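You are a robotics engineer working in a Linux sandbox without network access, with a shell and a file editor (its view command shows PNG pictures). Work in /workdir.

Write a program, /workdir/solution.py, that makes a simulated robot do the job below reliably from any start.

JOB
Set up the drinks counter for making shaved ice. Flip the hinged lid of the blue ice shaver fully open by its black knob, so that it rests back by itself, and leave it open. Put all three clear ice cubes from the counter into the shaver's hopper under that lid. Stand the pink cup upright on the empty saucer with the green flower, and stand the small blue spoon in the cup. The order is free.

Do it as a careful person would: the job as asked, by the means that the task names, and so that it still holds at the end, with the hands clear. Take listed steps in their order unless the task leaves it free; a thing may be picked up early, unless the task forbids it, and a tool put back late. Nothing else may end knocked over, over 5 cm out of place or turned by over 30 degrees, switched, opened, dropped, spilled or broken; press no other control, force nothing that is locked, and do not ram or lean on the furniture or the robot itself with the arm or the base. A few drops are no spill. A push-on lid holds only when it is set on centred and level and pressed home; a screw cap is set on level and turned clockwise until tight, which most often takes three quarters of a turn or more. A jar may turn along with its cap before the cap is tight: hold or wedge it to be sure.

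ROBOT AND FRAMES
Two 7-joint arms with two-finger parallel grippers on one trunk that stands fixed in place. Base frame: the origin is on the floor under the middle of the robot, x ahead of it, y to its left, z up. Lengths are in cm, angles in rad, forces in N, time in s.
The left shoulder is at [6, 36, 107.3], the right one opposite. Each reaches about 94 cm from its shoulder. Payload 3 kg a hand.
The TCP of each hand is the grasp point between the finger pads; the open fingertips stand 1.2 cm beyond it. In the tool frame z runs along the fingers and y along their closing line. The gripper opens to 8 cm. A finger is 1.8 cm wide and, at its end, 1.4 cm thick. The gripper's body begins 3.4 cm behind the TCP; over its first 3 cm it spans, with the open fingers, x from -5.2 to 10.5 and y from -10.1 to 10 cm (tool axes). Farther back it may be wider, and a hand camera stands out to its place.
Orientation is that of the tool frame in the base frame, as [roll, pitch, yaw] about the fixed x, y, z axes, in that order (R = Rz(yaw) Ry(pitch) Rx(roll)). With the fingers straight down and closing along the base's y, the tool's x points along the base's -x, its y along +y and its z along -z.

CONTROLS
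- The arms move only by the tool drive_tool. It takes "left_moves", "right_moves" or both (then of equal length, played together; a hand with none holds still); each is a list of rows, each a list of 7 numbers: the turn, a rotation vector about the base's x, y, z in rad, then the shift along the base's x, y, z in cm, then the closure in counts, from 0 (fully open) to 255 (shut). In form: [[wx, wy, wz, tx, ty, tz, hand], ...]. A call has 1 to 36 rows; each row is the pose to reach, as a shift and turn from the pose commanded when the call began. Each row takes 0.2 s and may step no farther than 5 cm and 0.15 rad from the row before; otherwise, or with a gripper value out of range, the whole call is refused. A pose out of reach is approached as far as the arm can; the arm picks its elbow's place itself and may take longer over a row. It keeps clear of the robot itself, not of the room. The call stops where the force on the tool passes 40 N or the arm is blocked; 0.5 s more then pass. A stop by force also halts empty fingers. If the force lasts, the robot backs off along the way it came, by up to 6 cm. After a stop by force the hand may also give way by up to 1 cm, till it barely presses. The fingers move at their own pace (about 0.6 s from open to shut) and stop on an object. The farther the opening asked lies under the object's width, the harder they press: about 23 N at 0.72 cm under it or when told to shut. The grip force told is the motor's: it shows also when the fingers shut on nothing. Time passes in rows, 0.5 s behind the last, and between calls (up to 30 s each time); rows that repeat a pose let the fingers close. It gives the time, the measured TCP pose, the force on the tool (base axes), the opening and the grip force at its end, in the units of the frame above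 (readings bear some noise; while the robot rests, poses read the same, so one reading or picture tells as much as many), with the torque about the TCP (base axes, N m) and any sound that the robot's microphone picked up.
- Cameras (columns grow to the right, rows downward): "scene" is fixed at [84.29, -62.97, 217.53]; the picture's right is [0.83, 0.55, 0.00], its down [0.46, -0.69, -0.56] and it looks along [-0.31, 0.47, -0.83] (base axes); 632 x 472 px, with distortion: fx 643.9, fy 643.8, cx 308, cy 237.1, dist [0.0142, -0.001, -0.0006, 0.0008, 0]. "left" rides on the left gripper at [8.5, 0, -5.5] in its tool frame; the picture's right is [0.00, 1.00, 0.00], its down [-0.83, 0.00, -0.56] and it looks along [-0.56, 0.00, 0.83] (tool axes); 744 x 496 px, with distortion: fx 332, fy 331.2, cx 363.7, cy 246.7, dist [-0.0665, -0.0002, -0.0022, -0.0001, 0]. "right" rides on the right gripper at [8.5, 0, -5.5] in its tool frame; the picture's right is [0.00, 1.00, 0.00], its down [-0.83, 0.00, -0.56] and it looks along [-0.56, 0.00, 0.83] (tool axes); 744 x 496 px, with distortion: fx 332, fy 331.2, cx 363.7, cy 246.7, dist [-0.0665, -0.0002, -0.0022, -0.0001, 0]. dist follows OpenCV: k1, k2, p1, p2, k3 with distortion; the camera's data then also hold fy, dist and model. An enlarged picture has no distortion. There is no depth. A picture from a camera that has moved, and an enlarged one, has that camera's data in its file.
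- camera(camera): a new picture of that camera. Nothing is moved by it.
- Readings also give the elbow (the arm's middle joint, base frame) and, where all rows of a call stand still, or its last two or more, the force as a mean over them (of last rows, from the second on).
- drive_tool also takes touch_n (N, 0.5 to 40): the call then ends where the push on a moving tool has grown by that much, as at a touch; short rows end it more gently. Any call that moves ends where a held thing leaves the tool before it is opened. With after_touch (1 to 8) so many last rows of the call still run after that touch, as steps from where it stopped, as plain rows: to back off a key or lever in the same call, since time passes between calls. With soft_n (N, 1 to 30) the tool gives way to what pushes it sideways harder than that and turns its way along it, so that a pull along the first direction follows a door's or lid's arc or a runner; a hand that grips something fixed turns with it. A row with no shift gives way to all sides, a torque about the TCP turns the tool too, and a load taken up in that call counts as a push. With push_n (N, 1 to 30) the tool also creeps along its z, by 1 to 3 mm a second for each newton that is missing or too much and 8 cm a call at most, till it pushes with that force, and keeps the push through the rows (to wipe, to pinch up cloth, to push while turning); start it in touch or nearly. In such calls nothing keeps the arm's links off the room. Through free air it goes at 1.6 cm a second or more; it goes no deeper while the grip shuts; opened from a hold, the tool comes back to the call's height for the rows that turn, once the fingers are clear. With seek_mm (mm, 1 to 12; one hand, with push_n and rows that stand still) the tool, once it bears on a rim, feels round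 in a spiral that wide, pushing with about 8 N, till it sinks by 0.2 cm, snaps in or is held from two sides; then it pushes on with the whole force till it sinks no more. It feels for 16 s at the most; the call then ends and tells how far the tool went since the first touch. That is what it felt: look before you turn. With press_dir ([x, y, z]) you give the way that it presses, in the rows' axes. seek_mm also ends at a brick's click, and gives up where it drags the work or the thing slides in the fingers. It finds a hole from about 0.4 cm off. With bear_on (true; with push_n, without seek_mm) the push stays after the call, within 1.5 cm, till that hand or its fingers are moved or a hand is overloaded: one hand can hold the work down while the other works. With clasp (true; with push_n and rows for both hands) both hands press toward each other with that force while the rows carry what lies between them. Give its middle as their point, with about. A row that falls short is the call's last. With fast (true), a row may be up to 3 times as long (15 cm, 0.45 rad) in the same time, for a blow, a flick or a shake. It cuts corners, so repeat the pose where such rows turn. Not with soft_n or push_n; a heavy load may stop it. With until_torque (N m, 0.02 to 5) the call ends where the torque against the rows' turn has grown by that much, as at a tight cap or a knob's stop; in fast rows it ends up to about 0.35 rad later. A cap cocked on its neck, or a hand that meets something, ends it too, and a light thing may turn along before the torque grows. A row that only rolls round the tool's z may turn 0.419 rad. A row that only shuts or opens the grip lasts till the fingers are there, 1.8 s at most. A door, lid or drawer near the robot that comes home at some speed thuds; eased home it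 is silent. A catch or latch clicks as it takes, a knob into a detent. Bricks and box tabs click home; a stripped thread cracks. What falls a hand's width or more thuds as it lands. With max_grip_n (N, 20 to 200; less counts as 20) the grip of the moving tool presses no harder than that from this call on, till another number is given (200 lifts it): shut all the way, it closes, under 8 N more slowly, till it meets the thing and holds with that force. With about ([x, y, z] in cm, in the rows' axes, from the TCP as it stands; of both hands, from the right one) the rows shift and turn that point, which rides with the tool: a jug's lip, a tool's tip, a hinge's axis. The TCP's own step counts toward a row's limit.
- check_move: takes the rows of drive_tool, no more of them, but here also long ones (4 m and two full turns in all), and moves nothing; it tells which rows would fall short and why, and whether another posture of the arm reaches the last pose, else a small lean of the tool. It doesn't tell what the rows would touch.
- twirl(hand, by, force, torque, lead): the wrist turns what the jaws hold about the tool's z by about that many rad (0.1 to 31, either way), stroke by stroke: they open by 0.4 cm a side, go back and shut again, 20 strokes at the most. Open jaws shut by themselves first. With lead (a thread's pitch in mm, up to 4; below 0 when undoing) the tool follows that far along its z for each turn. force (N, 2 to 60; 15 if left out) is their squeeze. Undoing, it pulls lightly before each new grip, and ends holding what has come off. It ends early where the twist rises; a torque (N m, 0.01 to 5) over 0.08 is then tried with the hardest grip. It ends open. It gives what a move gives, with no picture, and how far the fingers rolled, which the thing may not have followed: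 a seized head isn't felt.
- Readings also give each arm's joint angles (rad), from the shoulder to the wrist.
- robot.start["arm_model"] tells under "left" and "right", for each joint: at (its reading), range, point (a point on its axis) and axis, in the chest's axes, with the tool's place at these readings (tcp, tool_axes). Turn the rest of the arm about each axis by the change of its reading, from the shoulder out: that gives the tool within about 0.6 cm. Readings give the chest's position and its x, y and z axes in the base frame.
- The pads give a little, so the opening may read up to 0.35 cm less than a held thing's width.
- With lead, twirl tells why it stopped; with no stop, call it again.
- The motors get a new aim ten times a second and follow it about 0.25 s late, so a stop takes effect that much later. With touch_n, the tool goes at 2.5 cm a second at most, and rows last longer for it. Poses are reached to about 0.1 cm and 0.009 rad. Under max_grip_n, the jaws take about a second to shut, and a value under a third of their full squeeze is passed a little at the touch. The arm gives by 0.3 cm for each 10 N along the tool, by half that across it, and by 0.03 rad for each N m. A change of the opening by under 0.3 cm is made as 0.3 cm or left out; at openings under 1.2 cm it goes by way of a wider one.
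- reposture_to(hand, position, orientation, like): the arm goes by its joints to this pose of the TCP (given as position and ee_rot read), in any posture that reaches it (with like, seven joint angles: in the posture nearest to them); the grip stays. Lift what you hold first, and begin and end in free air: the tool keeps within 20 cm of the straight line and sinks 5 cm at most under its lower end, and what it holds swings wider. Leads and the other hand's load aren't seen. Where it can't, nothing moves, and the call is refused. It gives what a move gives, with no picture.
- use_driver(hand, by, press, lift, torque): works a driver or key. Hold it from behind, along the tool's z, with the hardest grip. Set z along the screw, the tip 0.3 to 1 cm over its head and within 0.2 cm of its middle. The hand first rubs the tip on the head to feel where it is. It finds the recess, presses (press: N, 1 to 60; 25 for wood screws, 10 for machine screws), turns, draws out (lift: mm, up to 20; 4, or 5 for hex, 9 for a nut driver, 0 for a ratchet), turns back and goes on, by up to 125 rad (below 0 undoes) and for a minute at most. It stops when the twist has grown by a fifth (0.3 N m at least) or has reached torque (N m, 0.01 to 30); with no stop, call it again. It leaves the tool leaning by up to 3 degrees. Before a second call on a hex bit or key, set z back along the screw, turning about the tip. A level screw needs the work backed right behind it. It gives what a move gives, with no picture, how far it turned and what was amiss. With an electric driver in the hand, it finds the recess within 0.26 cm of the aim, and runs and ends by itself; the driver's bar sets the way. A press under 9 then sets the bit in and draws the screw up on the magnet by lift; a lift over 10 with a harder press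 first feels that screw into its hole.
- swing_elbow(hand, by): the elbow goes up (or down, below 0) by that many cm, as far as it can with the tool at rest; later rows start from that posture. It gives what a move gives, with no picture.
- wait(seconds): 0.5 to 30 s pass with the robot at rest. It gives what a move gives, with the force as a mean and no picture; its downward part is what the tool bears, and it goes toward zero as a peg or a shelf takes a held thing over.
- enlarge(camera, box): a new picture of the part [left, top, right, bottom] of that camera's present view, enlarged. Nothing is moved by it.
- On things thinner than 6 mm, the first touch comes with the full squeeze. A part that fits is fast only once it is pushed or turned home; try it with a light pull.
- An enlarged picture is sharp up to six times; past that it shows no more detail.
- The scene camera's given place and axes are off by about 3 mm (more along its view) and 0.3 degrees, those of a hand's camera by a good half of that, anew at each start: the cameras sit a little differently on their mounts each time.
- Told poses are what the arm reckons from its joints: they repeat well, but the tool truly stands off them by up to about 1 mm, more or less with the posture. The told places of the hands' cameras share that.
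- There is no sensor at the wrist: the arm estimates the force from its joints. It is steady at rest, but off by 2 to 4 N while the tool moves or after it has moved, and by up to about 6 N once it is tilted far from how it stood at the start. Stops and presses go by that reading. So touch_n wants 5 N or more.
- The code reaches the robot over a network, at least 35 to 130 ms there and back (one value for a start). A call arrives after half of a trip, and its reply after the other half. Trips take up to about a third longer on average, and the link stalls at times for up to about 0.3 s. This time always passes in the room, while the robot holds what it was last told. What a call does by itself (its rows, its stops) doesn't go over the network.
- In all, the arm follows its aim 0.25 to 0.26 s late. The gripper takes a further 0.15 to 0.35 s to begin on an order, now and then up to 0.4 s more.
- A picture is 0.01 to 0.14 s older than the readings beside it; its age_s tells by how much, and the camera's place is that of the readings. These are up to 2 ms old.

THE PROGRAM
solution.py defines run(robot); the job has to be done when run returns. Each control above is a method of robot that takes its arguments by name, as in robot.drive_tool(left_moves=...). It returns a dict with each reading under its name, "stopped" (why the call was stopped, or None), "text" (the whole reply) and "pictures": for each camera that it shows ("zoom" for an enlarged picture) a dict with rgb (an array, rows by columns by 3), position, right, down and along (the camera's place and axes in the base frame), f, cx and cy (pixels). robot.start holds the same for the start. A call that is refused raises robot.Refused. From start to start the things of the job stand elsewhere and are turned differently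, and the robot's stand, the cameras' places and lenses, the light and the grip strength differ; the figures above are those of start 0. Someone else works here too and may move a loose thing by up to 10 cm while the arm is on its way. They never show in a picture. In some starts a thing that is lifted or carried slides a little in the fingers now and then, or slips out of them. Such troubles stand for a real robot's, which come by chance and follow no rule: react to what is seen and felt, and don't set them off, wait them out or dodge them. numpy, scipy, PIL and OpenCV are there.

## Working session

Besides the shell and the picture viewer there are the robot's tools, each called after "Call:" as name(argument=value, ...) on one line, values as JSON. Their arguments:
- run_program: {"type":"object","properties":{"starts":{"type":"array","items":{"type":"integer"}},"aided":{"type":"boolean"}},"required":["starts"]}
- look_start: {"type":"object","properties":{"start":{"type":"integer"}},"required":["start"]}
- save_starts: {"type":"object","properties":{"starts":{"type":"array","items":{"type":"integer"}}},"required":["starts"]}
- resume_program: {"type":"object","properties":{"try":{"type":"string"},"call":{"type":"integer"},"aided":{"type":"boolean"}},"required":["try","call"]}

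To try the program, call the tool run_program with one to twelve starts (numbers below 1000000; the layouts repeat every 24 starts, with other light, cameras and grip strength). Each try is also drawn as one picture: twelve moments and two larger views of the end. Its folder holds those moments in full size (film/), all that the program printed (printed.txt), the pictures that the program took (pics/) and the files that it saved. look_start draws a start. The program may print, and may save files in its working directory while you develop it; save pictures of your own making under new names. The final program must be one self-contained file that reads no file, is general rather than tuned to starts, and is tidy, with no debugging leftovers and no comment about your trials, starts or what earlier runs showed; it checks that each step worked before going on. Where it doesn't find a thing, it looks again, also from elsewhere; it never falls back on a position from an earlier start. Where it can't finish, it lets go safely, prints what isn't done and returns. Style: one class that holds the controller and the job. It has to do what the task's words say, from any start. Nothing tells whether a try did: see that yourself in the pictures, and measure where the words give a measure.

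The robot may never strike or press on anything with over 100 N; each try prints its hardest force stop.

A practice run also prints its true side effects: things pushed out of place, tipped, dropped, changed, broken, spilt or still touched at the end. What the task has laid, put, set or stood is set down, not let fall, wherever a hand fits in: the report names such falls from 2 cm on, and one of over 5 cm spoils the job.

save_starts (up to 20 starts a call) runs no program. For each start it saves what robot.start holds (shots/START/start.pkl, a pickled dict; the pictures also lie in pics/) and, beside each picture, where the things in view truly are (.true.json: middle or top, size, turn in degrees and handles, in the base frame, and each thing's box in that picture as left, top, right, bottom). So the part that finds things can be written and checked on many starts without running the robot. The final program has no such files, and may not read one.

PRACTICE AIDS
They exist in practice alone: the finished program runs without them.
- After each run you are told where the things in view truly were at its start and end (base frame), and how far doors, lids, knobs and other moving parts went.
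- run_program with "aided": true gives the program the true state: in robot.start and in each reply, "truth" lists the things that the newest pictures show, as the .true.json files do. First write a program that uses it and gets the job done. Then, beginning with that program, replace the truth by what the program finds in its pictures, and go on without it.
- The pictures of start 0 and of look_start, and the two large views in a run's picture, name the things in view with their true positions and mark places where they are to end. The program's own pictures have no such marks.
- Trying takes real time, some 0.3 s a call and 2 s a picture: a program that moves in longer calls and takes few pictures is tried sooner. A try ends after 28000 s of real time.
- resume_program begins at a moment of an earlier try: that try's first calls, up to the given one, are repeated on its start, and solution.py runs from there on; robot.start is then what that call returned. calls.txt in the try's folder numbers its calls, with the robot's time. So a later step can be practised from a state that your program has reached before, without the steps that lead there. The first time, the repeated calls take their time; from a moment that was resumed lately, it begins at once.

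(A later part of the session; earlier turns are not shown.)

```bash
cd /workdir && cat src/p0_head.py src/p2_arm.py
```

```text
"""Sets up the drinks counter: opens the ice shaver, loads the ice, stands the cup and the spoon.

Things are found by fitting their outlines to camera pictures. Each hand motion is picked from many
candidates by testing reach and clearance on a model of the arms and the counter. Lengths are in cm
and in the base frame; angles are in degrees unless they belong to joints or to rows.
"""
import contextlib
import itertools

import cv2
import numpy as np
from scipy import ndimage
from scipy.spatial import ConvexHull
from scipy.spatial.transform import Rotation

HANDS = ("left", "right")
SIDE = {"left": 1.0, "right": -1.0}
AHEAD, LEFT, UP = np.eye(3)
ASKEW = np.array([0.48, 0.6, 0.64])
FINGERS_DOWN = np.diag([-1.0, 1.0, -1.0])

# The robot: full opening, wrist geometry, hand camera in the tool frame, postures that seed the IK.
OPEN = 8.0
WRIST_BACK, WRIST_OFFSET, WRIST_REACH = 20.7, 8.8, 71.3
CAMERA_AT = np.array([8.5, 0.0, -5.5])
CAMERA_AXES = np.array([[0.0, -0.8265, -0.563], [1.0, 0.0, 0.0], [0.0, -0.563, 0.8265]])
REST_POSTURE = np.array([-0.35, -0.75, 0.0, 1.95, 0.0, 1.75, -0.9])
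SEEDS = np.array([[-1.1, 0.5, 1.3, 1.7, -0.6, 1.2, 0.0], [-0.5, 0.3, 0.6, 1.7, -0.2, 1.2, 0.0],
                  [0.0, 0.2, 0.0, 1.7, 0.0, 1.2, 0.0], [0.5, 0.3, -0.6, 1.7, 0.2, 1.2, 0.0],
                  [1.1, 0.5, -1.3, 1.7, 0.6, 1.2, 0.0], [0.0, 0.2, 0.0, 1.7, 1.4, 1.5, 0.0],
                  [0.0, 0.2, 0.0, 1.7, -1.4, 1.5, 0.0]])
# Balls round the forearm with all joints at zero: link, offset from the wrist (y inward), radius.
ARM_BALLS = np.array([[3, 8.2, 5, -38.4, 6.5], [3, 8.2, -5, -38.4, 6.5], [3, 2, 0, -32, 6.5],
                      [4, 0, 0, -26, 6.2], [4, 0, 0, -21, 6.2], [4, 0, 3, -16.5, 5.5],
                      [4, 0, 7.5, -13, 3.8], [4, 0, 8.5, -9.5, 3.6], [4, 0, 8.5, -5.5, 4.2],
                      [4, 0, 7.5, 0, 5.6], [4, 0, 3.5, 0, 5.5], [5, 0, -0.5, 0, 5.7],
                      [5, -4.4, 0, 0, 5.3]])

# The furniture and the things. The shaver's points are given from the middle of its foot.
COUNTER, COUNTER_DEPTH = 90.0, 57.5
HINGE = np.array([5.7, 0.0, 26.4])
KNOB = np.array([-3.0, 0.0, 28.55])
KNOB_WIDTH, LID_OPEN, LID_STAYS = 2.2, 110.0, 68.0
HOPPER_FLOOR, HOPPER_HALF = 20.4, 4.8
CUBE_HALF = np.array([1.4, 1.4, 1.3])
CUBES = 3
CUP_HEIGHT, CUP_RIM, CUP_FOOT, CUP_FLOOR = 6.6, 4.9, 3.25, 0.4
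SAUCER_RADIUS, SAUCER_HEIGHT, SAUCER_WELL = 8.5, 2.0, 1.0
SPOON_HALF = 7.0
SPOON_BALLS = np.array([[x, 0, 0.3, 0.5] for x in np.arange(-6.5, 6.6, 1.0)] + [[5, y, 0, 0.2] for y in (-1.2, 1.2)])


# -------------------------------------------------------------------- geometry

def unit(vector):
    vector = np.asarray(vector, float)
    return vector / np.linalg.norm(vector, axis=-1, keepdims=True)


def turn(axis, degrees):
    """Rotation matrices about one or many unit axes by one or many angles."""
    vectors = np.asarray(axis, float) * np.radians(degrees)[..., None]
    return Rotation.from_rotvec(vectors.reshape(-1, 3)).as_matrix().reshape(vectors.shape + (3,))


def turn_between(start, end):
    """Rotation vectors, in base axes, that lead from one orientation to the other."""
    relative = end @ np.swapaxes(start, -1, -2)
    return Rotation.from_matrix(relative.reshape(-1, 3, 3)).as_rotvec().reshape(relative.shape[:-1])


def apply(rotations, vectors):
    return np.einsum("...ij,...j->...i", rotations, vectors)


def axes_along(z, x_hint):
    """Right-handed axes with the given z, and x as near to the hint as can be."""
    z = unit(z)
    y = unit(np.cross(z, x_hint))
    return np.stack([np.cross(y, z), y, np.broadcast_to(z, y.shape)], -1)


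def heading(degrees):
    return turn(UP, degrees)[..., 0]


def combinations(*choices):
    """One array per list of choices; together they run through every combination."""
    return np.array(list(itertools.product(*choices)), float).T


def stroke(poses, steps):
    """Fills in waypoints between key poses (position, axes), each of them one or a batch."""
    shape = np.broadcast_shapes(*[np.shape(p)[:-1] for p, _ in poses], *[r.shape[:-2] for _, r in poses])
    poses = [(np.broadcast_to(p, shape + (3,)), np.broadcast_to(r, shape + (3, 3))) for p, r in poses]
    points, axes = [poses[0][0]], [poses[0][1]]
    for (p0, r0), (p1, r1), count in zip(poses, poses[1:], steps):
        swing = turn_between(r0, r1)
        for share in np.arange(1, count + 1) / count:
            points.append(p0 + share * (p1 - p0))
            axes.append(turn(swing, np.degrees(share)) @ r0)
    return np.stack(points, -2), np.stack(axes, -3)


def box(low, high, origin=np.zeros(3), axes=np.eye(3)):
    """A solid is (centre, axes, half sizes, whether it is round about its z)."""
    low, high = np.array(low, float), np.array(high, float)
    return origin + axes @ (low + high) / 2, axes, (high - low) / 2, False


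def rod(start, end, radius, origin=np.zeros(3), axes=np.eye(3)):
    start, end = origin + axes @ np.array(start, float), origin + axes @ np.array(end, float)
    length = np.linalg.norm(end - start)
    return (start + end) / 2, axes_along(end - start, ASKEW), np.array([radius, radius, length / 2]), True


COUNTER_SOLID = box([0, -150, 0], [200, 150, COUNTER])


def gaps(points, radii, solids, cap=6.0):
    """Least distance, up to the cap, from each set of balls (..., n, 3) to the solids."""
    flat = np.ascontiguousarray(points.reshape(-1, 3).T, np.float32)
    low, high = flat.min(1), flat.max(1)
    within = cap + np.max(radii)
    nearest = np.full(flat.shape[1], within, np.float32)
    for centre, axes, half, is_round in solids:
        extent = np.abs(axes) @ half + within
        if np.any(centre - extent > high) or np.any(centre + extent < low):
            continue
        x, y, z = np.abs(axes.T.astype(np.float32) @ flat - (centre @ axes).astype(np.float32)[:, None])
        beyond = [np.sqrt(x * x + y * y) - float(half[0])] if is_round else [x - float(half[0]), y - float(half[1])]
        beyond.append(z - float(half[2]))
        outside = np.sqrt(sum(np.maximum(d, 0) ** 2 for d in beyond))
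        np.minimum(nearest, outside + np.minimum(np.maximum.reduce(beyond), 0), out=nearest)
    return np.minimum((nearest.reshape(points.shape[:-1]) - radii).min(-1), cap)


def hand_balls(width):
    """Balls (x, y, z, radius) in the tool frame that trace the fingers, hand, camera and wrist."""
    profile = [(0, 1.2), (1.4, 1.2), (0, 0.2), (1.75, 0.2), (0, -0.8), (2.1, -0.8), (2.4, -1.6), (2.7, -2.4)]
    balls = [(x, side * (width / 2 + y), z, 0) for side in (-1, 1) for y, z in profile for x in (-0.95, 0.95)]
    balls += [(x, y, -3.4, 0) for x in (-2.1, 0, 2.1) for y in np.linspace(-10.2, 10.2, 17)]
    balls += [(0, y, z, 2.6) for y in np.linspace(-8, 8, 7) for z in (-6.2, -9.4, -12.4)]
    balls += [(-5, y, z, 0.3) for y in (-1.7, 1.7) for z in (-4.4, -7.8)]
    balls += [(9.3, -1, -6.6, 2.1), (9.3, 1, -6.6, 2.1), (6.3, 0, -8, 1.2), (4, 0, -9, 1.2)]
    balls += [(0, 0, z, 5.0) for z in (-14, -17.5, -21.5, -25.5)]
    return np.array(balls)


def placed(points, positions, axes):
    """Points (n, 3) of a frame, in base coordinates, for one pose of that frame or a batch."""
    return points @ np.swapaxes(axes, -1, -2) + np.asarray(positions)[..., None, :]


def viewpoint(eye, target, picture_top):
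    """The tool pose that puts the hand's camera at the eye, looking at the target."""
    axes = axes_along(target - eye, np.cross(target - eye, picture_top)) @ CAMERA_AXES.T
    return eye - axes @ CAMERA_AT, axes


def compose(frame, pose):
    """A pose (position, axes) that is given in a frame, in the coordinates that the frame is given in."""
    return frame[0] + apply(frame[1], pose[0]), frame[1] @ pose[1]


def inverse(frame):
    back = np.swapaxes(frame[1], -1, -2)
    return -apply(back, frame[0]), back


def levelled(axes):
    """The axes, turned by the shortest way until their z points up."""
    lean = np.cross(axes[:, 2], UP) + 1e-9
    return turn(unit(lean), np.degrees(np.arccos(np.clip(axes[2, 2], -1, 1)))) @ axes


def circle(radius, height, count=24):
    return heading(np.arange(count) * 360 / count) * radius + height * UP


def cube_corners():
    return combinations(*[(-1, 1)] * 3).T * CUBE_HALF


def as_balls(points, radius=0.0):
    return np.c_[points, np.full(len(points), radius)]


class ShavedIceSetup:
    """The controller and the job. A step that goes wrong raises RuntimeError and is tried again."""

    def __init__(self, robot):
        self.robot = robot
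        self.reading = robot.start
        self.random = np.random.default_rng(0)
        self.arms = {hand: self.arm_model(hand) for hand in HANDS}
        self.parked = {hand: self.rest_posture(hand) for hand in HANDS}
        self.aim = {hand: self.pose(hand) for hand in HANDS}
        self.opening = dict.fromkeys(HANDS, OPEN)
        self.load = dict.fromkeys(HANDS)
        self.mount = {hand: np.zeros(3) for hand in HANDS}
        self.front = self.end = self.shaver = self.grater = None
        self.grater_merit = LOOKS["grater"]["sure"]
        self.saucer = self.cup = self.spoon = None
        self.lid, self.lid_felt_home = 0.0, False
        self.cubes, self.hopper_spots, self.empty_places = [], [], []
        self.loaded = self.scans = 0

    # ---------------------------------------------------------------- kinematics

    def arm_model(self, hand):
        """The arm's joint points and axes and its tool pose, as they stand with all joints at zero."""
        told = self.robot.start["arm_model"][hand]
        chest = np.array(self.robot.start["chest position"])
        points, axes = np.array(told["point"]) + chest, unit(told["axis"])
        tcp, tool = np.array(told["tcp"]) + chest, np.array(told["tool_axes"]).T
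        for joint, angle in enumerate(told["at"]):
            back, pivot = turn(axes[joint], -np.degrees(angle)), points[joint].copy()
            points[joint:], axes[joint:] = (points[joint:] - pivot) @ back.T + pivot, axes[joint:] @ back.T
            tcp, tool = back @ (tcp - pivot) + pivot, back @ tool
        return {"points": points, "axes": axes, "cross": np.array([np.cross(np.eye(3), a) for a in axes]),
                "tcp": tcp, "tool": Rotation.from_matrix(tool).as_matrix(), "limits": np.array(told["range"]).T,
                "balls": points[5] + ARM_BALLS[:, 1:4] * [1, -SIDE[hand], 1]}

    def links(self, hand, joints):
        """Rotation and shift of each link away from the zero posture, and the tool pose."""
        arm = self.arms[hand]
        sin, cos = np.sin(joints)[..., None, None], np.cos(joints)[..., None, None]
        own = np.eye(3) + sin * arm["cross"] + (1 - cos) * (arm["cross"] @ arm["cross"])
        rotations, shifts = [np.eye(3)], [np.zeros(3)]
        for joint, point in enumerate(arm["points"]):
            rotations.append(rotations[-1] @ own[..., joint, :, :])
            shifts.append(shifts[-1] + rotations[-2] @ point - rotations[-1] @ point)
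        tool = rotations[-1] @ arm["tcp"] + shifts[-1], rotations[-1] @ arm["tool"]
        return np.stack(rotations[1:], -3), np.stack(shifts[1:], -2), tool

    def solve(self, hand, joints, positions, axes, rounds):
        """Least-motion IK, which is how the arm itself moves. Gives the joints and which of them fit."""
        arm = self.arms[hand]
        for left_to_do in range(rounds, -1, -1):
            rotations, shifts, (tcp, tool) = self.links(hand, joints)
            error = np.concatenate([(positions - tcp) / 50, turn_between(tool, axes)], -1)
            if not left_to_do:
                return joints, np.abs(error).max(-1) < 0.002
            along, at = apply(rotations, arm["axes"]), apply(rotations, arm["points"]) + shifts
            effect = np.concatenate([np.cross(along, tcp[..., None, :] - at) / 50, along], -1)
            damping = (1e-5 + 0.05 * np.sum(error ** 2, -1))[..., None, None] * np.eye(6)
            step = (effect @ np.linalg.solve(np.swapaxes(effect, -1, -2) @ effect + damping, error[..., None]))[..., 0]
            step /= np.maximum(1, np.abs(step).max(-1, keepdims=True) / 0.5)
            joints = np.clip(joints + step, arm["limits"][0] + 0.08, arm["limits"][1] - 0.08)

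    def seeds(self, hand, positions, axes):
        """Rough postures (n, k, 7), with the elbow in different places, that point at the poses."""
        arm = self.arms[hand]
        way = positions - arm["points"][0]
        joints = np.repeat(SEEDS[None], len(way), 0)
        joints[..., 0] -= SIDE[hand] * np.arctan2(way[:, 1], way[:, 0])[:, None]
        rotations, _, (_, tool) = self.links(hand, joints)
        roll = np.sum(turn_between(tool, axes[:, None]) * (rotations[..., 6, :, :] @ arm["axes"][6]), -1)
        middle = arm["limits"][:, 6].mean()
        joints[..., 6] = np.clip((roll - middle + np.pi) % (2 * np.pi) - np.pi + middle, *arm["limits"][:, 6])
        return joints

    def in_reach(self, hand, positions, axes):
        way = positions - WRIST_BACK * axes[..., 2] - self.arms[hand]["points"][0]
        along = np.sum(way * axes[..., 2], -1)
        across = np.sqrt(np.maximum(np.sum(way ** 2, -1) - along ** 2, 0))
        return np.hypot(along, across - WRIST_OFFSET) < WRIST_REACH

    def forearm(self, hand, joints):
        """Centres of the forearm's balls, and the tool pose."""
        rotations, shifts, tool = self.links(hand, joints)
        link = ARM_BALLS[:, 0].astype(int)
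        return apply(rotations[..., link, :, :], self.arms[hand]["balls"]) + shifts[..., link, :], tool

    def rest_posture(self, hand):
        """The posture in which the arm waits at its side, with its camera overlooking the counter."""
        pose = viewpoint(np.array([24.0, 46.0 * SIDE[hand], 141.0]), np.array([58.0, 0.0, COUNTER + 8]), -UP)
        return self.solve(hand, REST_POSTURE, *pose, 40)[0]

    def joints(self, hand):
        return np.array(self.reading[hand + "_joint angles"])

    def pose(self, hand):
        return (np.array(self.reading[hand + "_position"]),
                Rotation.from_euler("xyz", self.reading[hand + "_ee_rot"]).as_matrix())

    def width(self, hand):
        return self.reading[hand + "_grip_width"]

    @staticmethod
    def other(hand):
        return HANDS[1 - HANDS.index(hand)]

    # ---------------------------------------------------------------- the model of the room

    def lid_frame(self, angles):
        """The frame in which the lid, opened by these angles, has the coordinates of the shut lid."""
        foot, axes = self.shaver
        swung = axes @ turn(LEFT, angles)
        return foot + axes @ HINGE - swung @ HINGE, swung

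    def lid_plate(self, angle):
        return box([-5.4, -5.5, 26.05], [5.5, 5.5, 26.6], *self.lid_frame(angle))

    def solids(self, without=(), only=None):
        """Everything that stands on or behind the counter, as far as it is known."""
        parts = {"wall": [box([(self.front or 20.0) + COUNTER_DEPTH, -150, 0], [200, 150, 250])]}
        if self.shaver is not None:
            wall = box([HOPPER_HALF, -6.2, HOPPER_FLOOR - 1], [6.2, 6.2, 26])
< truncated lines 311-313 >
...6.2, 15.4], [6.2, 6.2, HOPPER_FLOOR], foot, axes),
                               rod([0, -7.6, 16.5], [0, -7.6, 26.9], 1.0, foot, axes),
                               rod([0, -7.9, 26.5], [0, -16.6, 26.5], 1.6, foot, axes)]
            parts["legs"] = [rod([low[0], y, low[1]], [high[0], y, high[1]], 1.5, foot, axes) for y in (-6, 6)
                             for low, high in (((7, 0), (8.5, 9)), ((8.6, 8), (4.5, 16)))]
            parts["hopper"] = [(foot + a @ wall[0], a, wall[2], False) for a in axes @ turn(UP, np.arange(4) * 90)]
            knob = rod(KNOB - 2 * UP, KNOB + 0.6 * UP, 1.1, *self.lid_frame(self.lid))
            parts["lid"] = [self.lid_plate(self.lid), knob]
        if self.grater is not None:
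            parts["grater"] = [rod([0, 0, 0], [0, 0, 3], 7, *self.grater), rod([0, 0, 0], [0, 0, 12], 3, *self.grater),
                               rod([-11.6, 0, 15.5], [3.2, 0, 15.5], 4.6, *self.grater),
                               box([-7.7, -3.7, 15], [-0.3, 3.7, 25.7], *self.grater),
                               box([3, -1.7, 14], [12.5, 1.7, 24.7], *self.grater)]
        if self.saucer is not None:
            parts["saucer"] = [rod([0, 0, 0], [0, 0, SAUCER_HEIGHT], SAUCER_RADIUS, self.saucer)]
        if self.cup is not None:
            parts["cup"] = [rod([0, 0, 0], [0, 0, CUP_HEIGHT], CUP_RIM, *self.cup)]
        if self.spoon is not None:
            parts["spoon"] = [box([-SPOON_HALF, -0.6, -0.2], [3, 0.6, 0.2], *self.spoon),
                              box([3, -1.4, -0.2], [SPOON_HALF, 1.4, 0.2], *self.spoon)]
        parts["cubes"] = [box(-CUBE_HALF, CUBE_HALF, *cube) for cube in self.cubes]
        return [solid for name, solids in parts.items() if name not in without and (only is None or name in only)
                for solid in solids]

    def arm_solids(self, hand, joints):
        """Coarse solids round one arm, for the other arm to keep away from."""
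        balls, (tcp, tool) = self.forearm(hand, joints)
        elbow, wrist = balls[:2].mean(0), balls[10]
        past = 5 * unit(wrist - elbow)
        return [rod(self.arms[hand]["points"][0] - 10 * UP, elbow, 11), rod(elbow - 2 * past, wrist + past, 11),
                box([-7, -12, -31], [13, 12, 3], tcp, tool)]

    def tool_balls(self, hand, width):
        """Balls round the hand and what it holds."""
        load = self.load[hand]
        if load is None:
            return hand_balls(width)
        centres = placed(load["shape"][:, :3], *inverse(load["grasp"]))
        return np.r_[hand_balls(width), np.c_[centres, load["shape"][:, 3]]]

    # ---------------------------------------------------------------- planning

    def choose(self, hands, path, cost, balls, solids, margin=0.35, floor=COUNTER + 0.3, lid=None, from_here=False):
        """Picks the best of a batch of strokes (n, m waypoints), with the arm and the posture for it.

        The balls ride on the tool and keep the margin from the solids. With lid, the angles (n, m)
        at which the lid stands on the way, they also keep out of the moving lid.
        """
        positions, axes = path
        best = None
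        for hand in hands:
            around = solids + self.arm_solids(self.other(hand), self.parked[self.other(hand)])
            queue = [i for i in np.argsort(cost) if self.in_reach(hand, positions[i], axes[i]).all()]
            ready, rounds_left = [], 3
            while queue and rounds_left and (best is None or cost[queue[0]] < best["cost"]):
                batch, queue = np.array(queue[:60]), queue[60:]
                points = placed(balls[:, :3], positions[batch], axes[batch])[:, int(from_here):]
                room = gaps(points, balls[:, 3], around).min(1) - margin
                fits = (room > 0) & ((points[..., 2] - balls[:, 3]).min((1, 2)) > floor)
                if lid is not None:
                    origins, frames = self.lid_frame(lid[batch])
                    as_shut = placed((points - origins[..., None, :]) @ frames, *self.shaver)
                    fits &= gaps(as_shut, balls[:, 3], [self.lid_plate(0.0)]).min(1) > -0.02
                ready += zip(batch[fits], cost[batch[fits]] + 1.5 * np.exp(-room[fits] / 0.7))
                if len(ready) >= 40 or not queue or (best and cost[queue[0]] >= best["cost"]):
                    plan = self.best_posture(hand, path, ready, around, from_here) if ready else None
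                    if plan and (best is None or plan["cost"] < best["cost"]):
                        best = plan
                    ready, rounds_left = [], rounds_left - (best is not None)
        return best

    def best_posture(self, hand, path, candidates, solids, from_here):
        """Follows the candidate strokes (index, cost) with the whole arm; gives the cheapest as a plan."""
        index, cost = (np.array(column) for column in zip(*candidates))
        now, limits = self.joints(hand), self.arms[hand]["limits"]
        joints = np.tile(now, (len(index), 1, 1))
        if not from_here:
            joints = np.concatenate([joints, self.seeds(hand, path[0][index, 0], path[1][index, 0])], 1)
        index, cost = np.repeat(index, joints.shape[1]), np.repeat(cost, joints.shape[1])
        trail = joints.reshape(-1, 1, 7)
        for step in range(path[0].shape[1]):
            joints, fits = self.solve(hand, trail[:, -1], path[0][index, step], path[1][index, step], 4 if step else 22)
            fits &= joints[:, 3] > 0.62
            if step:
                fits &= np.abs(joints - trail[:, -1]).max(1) < 0.45
            trail, index, cost = np.concatenate([trail, joints[:, None]], 1)[fits], index[fits], cost[fits]
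            if not len(index):
                return None
        trail = trail[:, 1:]
        room = gaps(self.forearm(hand, trail)[0], ARM_BALLS[:, 4], solids + [COUNTER_SOLID])
        room = room[:, int(from_here):].min(1) - 0.8
        slack = np.minimum(trail - limits[0], limits[1] - trail).min((1, 2))
        effort = 0.25 * np.abs(trail[:, 0] - now).max(1) + 0.1 * np.abs(np.diff(trail, axis=1)).max(2, initial=0).sum(1)
        twisted = 0.15 * np.abs(trail[:, 0, [2, 4]]).sum(1)
        cost = cost + 2 * np.exp(-room / 1.5) + 2 * np.exp(-slack / 0.15) + effort + twisted
        if not np.any(room > 0):
            return None
        pick = np.argmin(np.where(room > 0, cost, np.inf))
        return {"hand": hand, "index": index[pick], "cost": cost[pick], "joints": trail[pick],
                "positions": path[0][index[pick]], "axes": path[1][index[pick]]}

    def route(self, hand, goal):
        """Postures that lead to the goal through free air, with straight lines of the joints between."""
        start, limits = self.joints(hand), self.arms[hand]["limits"]
        balls = self.tool_balls(hand, self.width(hand))
        radii = np.r_[balls[:, 3], ARM_BALLS[:, 4]]
        solids = self.solids() + self.arm_solids(self.other(hand), self.joints(self.other(hand))) + [COUNTER_SOLID]

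        def room(joints):
            forearm, tool = self.forearm(hand, joints)
            return gaps(np.concatenate([placed(balls[:, :3], *tool), forearm], -2), radii, solids)

        def passable(first, last):
            count = int(np.abs(last - first).max() / 0.03) + 3
            line = np.linspace(first, last, count)
            tcp = self.links(hand, line)[2][0]
            wanted = np.minimum(2.5, np.minimum(ends[0] + 4 * np.abs(line - start).max(1),
                                                ends[1] + 4 * np.abs(line - goal).max(1)) - 0.25)
            return (np.linalg.norm(tcp - np.linspace(tcp[0], tcp[-1], count), axis=1).max() < 17
                    and tcp[:, 2].min() > min(tcp[0, 2], tcp[-1, 2]) - 4
                    and (self.load[hand] is None or self.over_counter(tcp, 1.0).all()
                         or not self.over_counter(tcp[[0, -1]], 3.0).all())
                    and np.all(room(line[::5]) > wanted[::5]) and np.all(room(line) > wanted))

        def extended(ways, via):
            nearest = sorted(ways[1:], key=lambda way: np.linalg.norm(way[-1] - via) + 0.3 * len(way))[:3]
            return next((way + [via] for way in ways[:1] + nearest if passable(way[-1], via)), None)

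        ends = room(np.array([start, goal]))
        if passable(start, goal):
            return [goal]
        from_start, from_goal = [[start]], [[goal]]
        for attempt, spread in enumerate((0.12, 0.2, 0.3, 0.45, 0.6) * 2):
            if attempt == 2:
                for ways in (from_start, from_goal):
                    ways += [ways[0] + [via] for via in self.drawn_back(hand, ways[0][0]) if passable(ways[0][0], via)]
            vias = self.random.normal(start + self.random.uniform(0, 1, (120, 1)) * (goal - start), spread)
            vias = np.clip(vias, limits[0] + 0.15, limits[1] - 0.15)
            vias = vias[(room(vias) > 3) & (vias[:, 3] > 0.7) & (vias[:, 3] < 2.75)]
            detour = np.linalg.norm(vias - start, axis=1) + np.linalg.norm(vias - goal, axis=1)
            for via in vias[np.argsort(detour)][:40]:
                before, after = extended(from_start, via), extended(from_goal, via)
                if before and after:
                    return before[1:] + after[-2::-1]
                from_start += [before] if before else []
                from_goal += [after] if after else []
        raise RuntimeError("no free way for the %s arm" % hand)

    def drawn_back(self, hand, joints):
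        """Postures like the given one, with the tool nearer to the robot or higher."""
        position, axes = self.links(hand, joints)[2]
        shifts = combinations([-22, -11, 0], [-8, 0, 8], [2, 10, 20]).T
        joints, fits = self.solve(hand, np.tile(joints, (len(shifts), 1)), position + shifts, axes, 8)
        return joints[fits & (joints[:, 3] > 0.7)]

    def over_counter(self, points, margin):
        return ((points[..., 0] > self.front + margin) & (points[..., 0] < self.front + COUNTER_DEPTH - margin)
                & (points[..., 1] > self.end + margin))

    # ---------------------------------------------------------------- moving

    def settle(self, hand, reply, position, axes):
        """Takes in the reply to a move; tells whether the tool got to where it was sent."""
        self.reading = reply
        at, turned = self.pose(hand)
        arrived = (not reply["stopped"] and np.linalg.norm(at - position) < 0.6
                   and np.linalg.norm(turn_between(turned, axes)) < 0.05)
        self.aim[hand] = (position, axes) if arrived else (at, turned)
        return arrived

    def glide(self, hand, positions, axes, pace=3.0, **options):
        """Drives the tool through the waypoints, by at most pace cm a row. Tells whether it got through."""
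        keys = [self.aim[hand]] + list(zip(np.reshape(positions, (-1, 3)), np.reshape(axes, (-1, 3, 3))))
        lengths = [max(np.linalg.norm(p1 - p0) / pace, np.linalg.norm(turn_between(r0, r1)) / min(0.14, 0.05 * pace))
                   for (p0, r0), (p1, r1) in zip(keys, keys[1:])]
        positions, axes = stroke(keys, [max(1, int(np.ceil(length - 0.02))) for length in lengths])
        closure = round(255 * (1 - self.opening[hand] / OPEN))
        for first in range(1, len(positions), 36):
            part, (at, turned) = slice(first, first + 36), self.aim[hand]
            rows = np.c_[turn_between(turned, axes[part]), positions[part] - at]
            reply = self.robot.drive_tool(**{hand + "_moves": [row + [closure] for row in rows.tolist()]}, **options)
            if not self.settle(hand, reply, positions[part][-1], axes[part][-1]):
                return False
        return True

    def move(self, hand, positions, axes, pace=3.0, **options):
        if not self.glide(hand, positions, axes, pace, **options):
            raise RuntimeError("the %s hand was held up (%s)" % (hand, self.reading["stopped"] or "it fell short"))

    def grip(self, hand, opening):
        """Sends the fingers to this opening and gives the width at which they stop."""
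        if opening != self.opening[hand]:
            self.opening[hand] = opening
            self.glide(hand, *self.aim[hand])
        return self.width(hand)

    def hop(self, hand, joints, splits=2):
        """Moves the joints straight to a posture; in halves, or by rows, where the arm refuses that."""
        position, axes = self.links(hand, joints)[2]
        try:
            reply = self.robot.reposture_to(hand=hand, position=position.tolist(), like=joints.tolist(),
                                            orientation=Rotation.from_matrix(axes).as_euler("xyz").tolist())
        except self.robot.Refused:
            if not splits:
                return self.move(hand, *self.links(hand, np.linspace(self.joints(hand), joints, 4)[1:])[2])
            self.hop(hand, (self.joints(hand) + joints) / 2, splits - 1)
            return self.hop(hand, joints, splits - 1)
        if not self.settle(hand, reply, position, axes):
            raise RuntimeError("the %s arm was held up (%s)" % (hand, reply["stopped"] or "it fell short"))

    def travel(self, hand, goal):
        """Takes the arm through free air into a posture."""
        if np.abs(goal - self.joints(hand)).max() > 0.04:
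            for joints in self.route(hand, goal):
                self.hop(hand, joints)

    def park(self, hand):
        self.travel(hand, self.parked[hand])

    def begin(self, plan, opening=None):
        """Parks the other arm and brings this one to the first pose of its plan."""
        if plan is None:
            raise RuntimeError("no clear motion was found")
        hand = plan["hand"]
        if opening is not None and self.load[hand] is not None:
            raise RuntimeError("the %s hand is not free" % hand)
        self.park(self.other(hand))
        if opening is not None:
            self.grip(hand, opening)
        if np.abs(plan["joints"][0] - self.joints(hand)).max() < 0.06:
            self.move(hand, plan["positions"][0], plan["axes"][0])
        else:
            self.travel(hand, plan["joints"][0])
        return hand, plan["positions"], plan["axes"]

    def back_off(self, hand):
        """Draws the tool out of a tight place by the shortest way that gains room."""
        at, axes = self.aim[hand] = self.pose(hand)
        balls = self.tool_balls(hand, self.width(hand))
        solids = self.solids() + [COUNTER_SOLID]
        ways = np.r_[[-axes[:, 2], UP], unit(self.random.normal(size=(80, 3)) - axes[:, 2] + 0.5 * UP)]
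        positions, turns = stroke([(at, axes), (at + 7 * ways, axes)], [7])
        room = gaps(placed(balls[:, :3], positions, turns), balls[:, 3], solids)
        if room[0, 0] > 2:
            return
        merit = np.minimum(room, 2.5).mean(1) + 3 * np.minimum(room.min(1) - room[:, 0], 0) + 0.3 * ways @ ways[0]
        best = np.argmax(np.where(self.in_reach(hand, positions, turns)[:, 1:].all(1), merit, -np.inf))
        self.glide(hand, positions[best, -1], axes, 1.5)
```

```bash
cd /workdir && cat src/p3a_find.py src/p3_look.py
```

```text
    # ---------------------------------------------------------------- finding things in pictures

    def limbs(self, hand):
        """Solids that fit the arm closely, to tell what it hides from a camera."""
        balls, tool = self.forearm(hand, self.joints(hand))
        elbow, wrist, half = balls[:2].mean(0), balls[10], self.width(hand) / 2
        finger = (half + 1.0, 1.1, -1.2, 1.3), (half + 1.9, 1.6, -3.5, -1.0)
        fingers = [box([-1.1, side * middle - thick, low], [1.1, side * middle + thick, high], *tool)
                   for side in (-1, 1) for middle, thick, low, high in finger]
        return fingers + [rod(self.arms[hand]["points"][0], elbow, 6.5), rod(elbow, wrist, 6.5),
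                          box([-5, -5, -27], [5, 5, -12], *tool), box([-2.7, -10.3, -13], [2.7, 10.3, -3.3], *tool),
                          box([3, -3.2, -9.5], [11.5, 3.2, -4.5], *tool)]

    def as_view(self, picture, camera):
        """A picture that was just taken, with its camera's place corrected and with what the robot hides in it."""
        view = {key: np.array(value) if isinstance(value, (list, tuple)) else value for key, value in picture.items()}
        if camera in HANDS:
            view["position"] = view["position"] + self.pose(camera)[1] @ self.mount[camera]
        view["robot"] = depth_map(view, self.limbs("left") + self.limbs("right"))
        return view

    def check_mount(self, hand, view):
        """Measures, on the open fingers, how far the hand's camera sits off its told place."""
        tool, uncovered = self.pose(hand), dict(view, depth=np.full_like(view["robot"], 999))
        seen, merit = self.fit([uncovered], "fingers", tool, [0.2, 0.2, 0.2, 0, 0, 0], (0.2, 0.1, 0.05, 0.03), tool)
        if merit > LOOKS["fingers"]["sure"]:
            self.mount[hand] += (tool[0] - seen[0]) @ tool[1]

    def mind_cover(self, views, names=MACHINES, cup=None):
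        """Marks in the pictures what is hidden by the robot, the named things and a cup in the given frame."""
        solids = self.solids(only=names) + ([rod([0, 0, 1], [0, 0, CUP_HEIGHT], CUP_RIM - 0.6, *cup)] if cup else [])
        for view in views:
            view["depth"] = np.minimum(view["robot"], depth_map(view, solids))

    def merit(self, views, name, frames, blur):
        edges, paint = edge_match(views, LOOKS[name], frames, blur), paint_match(views, LOOKS[name]["paint"], frames)
        return (1 - LOOKS[name]["by_paint"]) * edges + LOOKS[name]["by_paint"] * paint

    def fit(self, views, name, frame, spread, blurs=(0.3, 0.15, 0.08), about=None, first_tries=90):
        """Improves a thing's frame by a narrowing random search. Gives the frame and its merit.

        The spread gives the doubt in the shifts along the axes of about, and in the turns round them that follow.
        """
        def moved(changes):
            turned = turn(changes[..., 3:], 1.0)
            return compose(about, compose((apply(turned, changes[..., :3]), turned), compose(inverse(about), frame)))

        about = about or (frame[0], np.eye(3))
        mean, spread, count = np.zeros(6), np.array(spread, float), first_tries
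        for blur in np.repeat(blurs, 3):
            tries = mean + spread * np.r_[np.zeros((1, 6)), self.random.normal(size=(count, 6))]
            merits = self.merit(views, name, moved(tries), blur)
            best = tries[np.argsort(-merits)[:8]]
            mean, count = np.average(best, 0, 1 / np.arange(1, 9) ** 2), 90
            spread = 0.35 * spread + 0.65 * np.minimum(1.3 * best.std(0), spread)
        return moved(mean), merits.max()

    def ground(self, points, margin=0.0):
        """How far the shaver's foot or the saucer would raise a thing at these places."""
        height = np.zeros(len(points))
        if self.shaver is not None:
            off = np.abs((points - self.shaver[0]) @ self.shaver[1])[:, :2]
            height[np.all(off < np.add([10, 9], margin), 1)] = 1.4
        if self.saucer is not None:
            off = np.linalg.norm(points[:, :2] - self.saucer[:2], axis=1)
            height[off < SAUCER_RADIUS - 2 + 3 * margin] = SAUCER_WELL
        return height

    def search(self, views, name, near=None, count=3, bare_counter=False):
        """Tries a thing all over the counter, or near a place. Gives the best frames with their merits."""
        looks = LOOKS[name]
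        low, high = ((18, -45), (95, 55)) if near is None else (near[:2] - 16, near[:2] + 16)
        x, y = np.meshgrid(*[np.arange(a, b, looks["grid"]) for a, b in zip(low, high)])
        places = np.c_[x.ravel(), y.ravel(), np.full(x.size, COUNTER + looks["height"])]
        if self.front is not None:
            places = places[self.over_counter(places, 0.0)]
        if bare_counter:
            places = places[self.ground(places, 1.0) == 0]
        elif name in ("cube", "cup", "spoon"):
            places[:, 2] += self.ground(places)
        if not len(places):
            return []
        paint, (anchor, *_) = next(iter(looks["paint"].items()))
        shown = paint_match(views, {paint: anchor[None] * UP}, (places, np.eye(3)))
        places = places[np.argsort(-shown)[:np.clip(np.sum(shown > 0.2), 1, 24000 // len(looks["yaws"]))]]
        axes = np.tile(turn(UP, looks["yaws"]), (len(places), 1, 1))
        positions = np.repeat(places, len(looks["yaws"]), 0) - axes @ (anchor * [1, 1, 0])
        merits = np.concatenate([self.merit(views, name, (positions[part], axes[part]), 0.5 * looks["grid"])
                                 for part in np.array_split(np.arange(len(axes)), len(axes) // 3000 + 1)])
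        found = []
        while len(found) < count and merits.max() > -1:
            best = np.argmax(merits)
            found.append(self.refit(views, name, (positions[best], axes[best])))
            merits[np.linalg.norm(positions - positions[best], axis=1) < 2.5] = -1
        return sorted(found, key=lambda pair: -pair[1])

    def refit(self, views, name, frame):
        """Fits a thing that stands on its ground from a rough frame."""
        grid, yaws = LOOKS[name]["grid"], LOOKS[name]["yaws"]
        spread = [0.6 * grid, 0.6 * grid, 0, 0, 0, np.ptp(yaws[:2]) / 2]
        return self.fit(views, name, frame, spread, grid * np.array([0.4, 0.2, 0.1]))

    def find(self, views, name, guesses=(), near=None):
        """The frame in which the pictures show a thing, or None. Guesses are favoured a little."""
        fitted = [self.refit(views, name, guess) for guess in guesses if guess is not None]
        found = [(frame, merit + 0.1) for frame, merit in fitted] + self.search(views, name, near)
        frame, merit = max(found, key=lambda pair: pair[1], default=(None, 0))
        return frame if merit > LOOKS[name]["sure"] else None

    def find_counter(self, views):
        """The counter's front edge and its right end are where the light top ends above the dark floor."""
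        def edge(places, across, along, span):
            points = COUNTER * UP + places[:, None, None] * across + span[:, None] * along
            total = count = 0
            for view in views:
                light = np.log(cv2.GaussianBlur(view["rgb"][..., 1].astype(np.float32), (0, 0), 0.8) + 12)
                inner, outer = project(view, points + 1.3 * across), project(view, points + 0.3 * across)
                seen = unhidden(view, *inner) & unhidden(view, *outer)
                step = look_up(light, inner[0].reshape(-1, 2)) - look_up(light, outer[0].reshape(-1, 2))
                total += np.sum(np.clip(step, -0.5, 0.5).reshape(seen.shape) * seen, 1)
                count += seen.sum(1)
            return places[np.argmax(total / np.maximum(count, len(span)))]

        x, y, _ = self.shaver[0]
        self.front = edge(np.arange(14, x - 12, 0.5), AHEAD, LEFT, y + np.arange(-10, 50))
        self.end = edge(y - np.arange(9, 45, 0.5), LEFT, AHEAD, self.front + np.arange(1, 45))

    def find_machines(self, views):
        """Finds the shaver, and the grater that stands in the arms' way; of the grater the clearest sighting counts."""
        self.mind_cover(views, [])
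        self.shaver = self.find(views, "shaver", [self.shaver]) or self.shaver
        self.mind_cover(views, ["shaver", "lid"])
        sightings = [(self.grater, self.grater_merit)] + self.search(views, "grater")
        self.grater, self.grater_merit = max(sightings, key=lambda pair: pair[1])

    def refit_shaver(self, views):
        """Corrects the shaver's frame from close by."""
        self.mind_cover(views, ["grater"])
        frame, merit = self.fit(views, "shaver", self.shaver, [0.3, 0.3, 0, 0, 0, 0.7])
        frame = frame if merit > LOOKS["shaver"]["sure"] else self.find(views, "shaver", near=self.shaver[0])
        if frame is None:
            raise RuntimeError("the shaver was not seen")
        self.shaver = frame

    def find_lid(self, views):
        """Measures how far the lid stands open."""
        self.mind_cover(views, ["grater"])
        angles = np.arange(-3, LID_OPEN + 8, 0.5)
        merits = self.merit(views, "lid", self.lid_frame(angles), 0.2)
        if merits.max() < LOOKS["lid"]["sure"]:
            raise RuntimeError("the lid was not seen")
        self.lid = np.clip(angles[np.argmax(merits)], 0, LID_OPEN)

    def find_cubes(self, views, near=None, bare_counter=True):
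        """Frames and merits of what look like cubes, the likeliest first. Places found empty count for less."""
        self.mind_cover(views, cup=self.cup)
        found = [(frame, merit - 0.1 * sum(np.linalg.norm(frame[0] - place) < 1.5 for place in self.empty_places))
                 for frame, merit in self.search(views, "cube", near, 6, bare_counter)]
        return distinct([(frame, merit) for frame, merit in found if merit > LOOKS["cube"]["sure"]])

    def find_cube_again(self, views, expected):
        """The cube in or near the expected frame that is none of the other known cubes, or None."""
        found = [(frame, merit) for frame, merit in self.find_cubes(views, expected[0])
                 if all(np.linalg.norm(frame[0] - other[0]) > 2.0 for other in self.cubes)]
        frame, merit = self.fit(views, "cube up close", expected, [0.25, 0.25, 0, 0, 0, 7], (0.16, 0.1))
        frame, merit = max([(frame, merit + 0.18)] + found, key=lambda pair: pair[1])
        return frame if merit > LOOKS["cube"]["sure"] else None

    def find_cup(self, views, near=None):
        self.mind_cover(views)
        return self.find(views, "cup", near=near)

    def find_saucer(self, views, cup, near=None):
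        """The middle of the saucer's foot, or None. The cup may stand on it and hide the flower."""
        self.mind_cover(views, cup=cup)
        places = self.saucer, cup and cup[0]
        guesses = [(np.r_[place[:2], COUNTER], np.eye(3)) for place in places if place is not None]
        frame = self.find(views, "saucer", guesses, near)
        return frame and frame[0]

    def find_tableware(self, views, near=None):
        """Finds the cup and the saucer; the cup twice, since it stands higher if the saucer is under it."""
        cup = self.find_cup(views, near)
        self.saucer = self.find_saucer(views, cup, near)
        self.cup = cup and self.find_cup(views, cup[0])

    def find_lying_spoon(self, views, near=None):
        self.mind_cover(views, cup=self.cup)
        return self.find(views, "spoon", [self.spoon] if self.spoon and self.spoon_lies_flat() else [], near)

    def find_leaning_spoon(self, views):
        """The frame of the spoon if it leans in the cup, else None."""
        self.mind_cover(views)
        bearing, slope = combinations(np.arange(0, 360, 4), [38, 43, 48])
        axes = turn(UP, bearing) @ turn(LEFT, slope)
        positions = self.cup[0] + 2.9 * heading(bearing) + 0.25 * UP - SPOON_HALF * axes[..., 0]
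        best = np.argmax(self.merit(views, "spoon", (positions, axes), 0.3))
        frame, merit = self.fit(views, "spoon", (positions[best], axes[best]), [0.3, 0.3, 0.15, 2, 2, 4], (0.25, 0.12))
        return frame if merit > LOOKS["spoon"]["sure"] / 2 else None

    def find_load(self, views, hand):
        """Measures how the held thing sits in the fingers. Gives how far that is from what was assumed.

        Only a much better match counts as a sign that it has slid or pivoted since it was gripped.
        """
        load, assumed, tool = self.load[hand], self.held_frame(hand), self.pose(hand)
        name, as_gripped = load["name"], compose(tool, inverse(load["first_grasp"]))
        about = tool[0], as_gripped[1] if name == "spoon" else tool[1]
        self.mind_cover(views, ["shaver", "lid", "grater"])
        still = self.fit(views, name, as_gripped, [0.12, 0.08, 0.12, 1, 2, 1], (0.2, 0.1), about)
        slid = self.fit(views, name, as_gripped, LOOKS[name]["play"], (0.5, 0.25, 0.1), about, first_tries=4000)
        if slid[1] > max(still[1] + 0.15, LOOKS[name]["sure"] + 0.1):
            frame = slid[0]
        else:
            frame = still[0] if still[1] > LOOKS[name]["sure"] else as_gripped
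        load["grasp"] = compose(inverse(frame), tool)
        points = load["shape"][:, :3]
        return np.linalg.norm(placed(points, *frame) - placed(points, *assumed), axis=1).max()

    # ---------------------------------------------------------------- looking

    def shoot(self, camera, around=None, radius=None):
        """A list with one new view. Given a point and a radius, it is enlarged, or left out if that is out of sight."""
        if around is None:
            return [self.as_view(self.robot.camera(camera=camera)["pictures"][camera], camera)]
        lens = dict(self.robot.start["pictures"][camera])
        lens["position"], axes = compose(self.pose(camera), (CAMERA_AT, CAMERA_AXES))
        lens["right"], lens["down"], lens["along"] = axes.T
        middle, depth = project(lens, around)
        size = np.array(lens["rgb"].shape[1::-1])
        if depth < 5 or np.any(middle < 0) or np.any(middle > size):
            return []
        half = size / 2 * np.clip(lens["f"] * radius / depth / (size[1] / 2), 1 / 6, 0.95)
        middle = np.clip(middle, half, size - 1 - half)
        corners = [int(value) for value in np.r_[middle - half, middle + half]]
        return [self.as_view(self.robot.enlarge(camera=camera, box=corners)["pictures"]["zoom"], camera)]

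    def shoot_with_both(self, hand, around, radius):
        """The view from this hand, and an enlarged one of a point from the other."""
        return self.shoot(hand) + self.shoot(self.other(hand), around, radius)

    def view_from(self, target, distance, bearings, elevations):
        """Brings a hand's camera to where it has a free sight of the target. Gives the hand."""
        bearing, elevation, top, spin = combinations(bearings, elevations, [-1, 1], [0, -45, 45])
        outward = apply(turn(UP, bearing) @ turn(LEFT, elevation), -AHEAD)
        picture_top = apply(turn(outward, spin), top[:, None] * apply(turn(UP, bearing) @ turn(LEFT, elevation), UP))
        position, axes = viewpoint(target + distance * outward, target, picture_top)
        sight = target + np.linspace(8, distance, 12)[:, None] * outward[:, None]
        cost = np.abs(elevation - elevations[0]) / 20 + np.abs(bearing - bearings[0]) / 60 + np.abs(spin) / 90
        cost += 5 * np.maximum(2.5 - gaps(sight, 0.0, self.solids(without=["hopper", "cubes"])), 0)
        plan = self.choose(HANDS, (position[:, None], axes[:, None]), cost, hand_balls(OPEN), self.solids(), margin=2.5)
        return self.begin(plan)[0]

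    def scan(self):
        """Views of the whole counter from above. Each scan but the first takes them from other places."""
        views = []
        for hand, ahead in (("right", 37), ("right", 58), ("left", 58), ("left", 37)):
            aside = self.random.uniform(-1, 1, 3) * [4, 8, 1] * min(self.scans, 1)
            wanted = np.array([ahead, 17 * SIDE[hand], 141]) + aside
            back, up = combinations([0, 4, 8], [0, 4, 8])
            eyes = wanted - back[:, None] * AHEAD + up[:, None] * UP
            position, axes = viewpoint(eyes, np.r_[wanted[:2], COUNTER], AHEAD)
            self.begin(self.choose([hand], (position[:, None], axes[:, None]), (back + up) / 4, hand_balls(OPEN),
                                   self.solids(), margin=2.5))
            views += self.shoot(hand)
        self.scans += 1
        return views

    def first_survey(self):
        """Finds the machines in the pictures that the robot starts with, before the arms go near them."""
        for hand in HANDS:
            self.check_mount(hand, self.as_view(self.robot.start["pictures"][hand], hand))
        self.find_machines([self.as_view(picture, camera) for camera, picture in self.robot.start["pictures"].items()])

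    def survey(self):
        """Looks over the whole counter and finds everything anew."""
        views = self.scan()
        self.find_machines(views + self.shoot("scene"))
        if self.shaver is None:
            raise RuntimeError("the shaver was not found")
        self.find_counter(views)
        self.find_tableware(views)
        if not self.spoon_is_in_cup():
            self.spoon = self.find_lying_spoon(views)
        missing = max(CUBES - self.loaded, 0)
        found = self.find_cubes(views)
        if len(found) < missing:
            found = distinct(found + self.find_cubes(views, bare_counter=False) + self.comb_for_cubes())
        self.cubes = [frame for rank, (frame, merit) in enumerate(found) if rank < missing or merit > CLEARLY_A_CUBE]

    def comb_for_cubes(self):
        """Searches the counter piece by piece in enlarged pictures, which are exposed anew and so get past glare."""
        found = []
        for x, y in combinations(self.front + np.arange(7, 52, 14), np.arange(self.end + 10, 45, 20)).T:
            place = np.array([x, y, COUNTER])
            views = self.shoot("left", place, 10) + self.shoot("right", place, 10)
            found += self.find_cubes(views, place, bare_counter=False) if views else []
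        return found

    def inspect_shaver(self):
        top = self.shaver[0] + HINGE[2] * UP
        views = self.shoot_with_both(self.view_from(top, 30, [35, 15, 55, -35, -15], [40, 30, 55]), top, 16)
        self.refit_shaver(views)
        self.find_lid(views)

    def inspect_cup(self):
        """Looks closely at the cup, the saucer under it and the spoon in it."""
        place = self.cup[0]
        views = self.shoot(self.view_from(place + 5 * UP, 24, [0, -40, 40, -80, 80], [70, 60, 50]))
        self.find_tableware(views, place)
        if self.spoon is None or not self.spoon_lies_flat():
            self.spoon = self.cup and self.find_leaning_spoon(views)

    def final_look(self):
        """Checks all parts of the job once more."""
        self.inspect_shaver()
        self.survey()
        if self.cup is not None:
            self.inspect_cup()

    def follow_shaver(self, hand, positions, axes):
        """Looks at the shaver from where the hand is, and gives a stroke that is fitted to what it shows."""
        planned_for = self.shaver
        self.refit_shaver(self.shoot_with_both(hand, planned_for[0] + HINGE[2] * UP, 16))
        if np.linalg.norm(self.shaver[0] - planned_for[0]) > 1:
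            raise RuntimeError("the shaver is not where it was seen")
        return compose(self.shaver, compose(inverse(planned_for), (positions, axes)))

    def look_again(self, hand, name, frame):
        """Finds the thing that the hand hovers over. Gives how far it is from the frame in which it was expected."""
        views = self.shoot(hand)
        if name == "cube":
            self.cubes = [cube for cube in self.cubes if cube is not frame]
            seen = self.find_cube_again(views, frame) or self.find_cube_again(self.shoot(hand, frame[0], 5), frame)
            self.cubes[:0] = [seen] if seen else []
        elif name == "spoon":
            seen = self.spoon = self.find_lying_spoon(views, frame[0])
        else:
            seen = self.find_cup(views, frame[0])
            self.cup = seen or self.cup
        if seen is None:
            self.empty_places.append(frame[0])
            raise RuntimeError("the %s is not where it was seen" % name)
        return np.linalg.norm(seen[0] - frame[0])

    def look_at_cup_and_saucer(self, hand):
        """Finds how the cup hangs in the fingers, and the saucer under it."""
        views = self.shoot_with_both(hand, self.saucer + 5 * UP, 14)
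        self.find_load(views, hand)
        saucer = self.find_saucer(views, self.held_frame(hand), self.saucer)
        if saucer is None:
            raise RuntimeError("the saucer is not where it was seen")
        self.saucer = saucer

    def look_at_spoon_and_cup(self, hand):
        """Finds how the spoon hangs in the fingers, and the cup under it. Gives how far either is off."""
        place = self.cup[0]
        views = self.shoot_with_both(hand, self.held_frame(hand)[0] - 4 * UP, 14)
        strayed = self.find_load(views, hand)
        self.cup = self.find_cup(views, place) or self.cup
        moved = np.linalg.norm(self.cup[0] - place)
        if moved > 1:
            self.find_tableware(views, place)
        if not self.cup_is_set():
            raise RuntimeError("the cup is no longer on the saucer")
        return max(strayed, moved)
```

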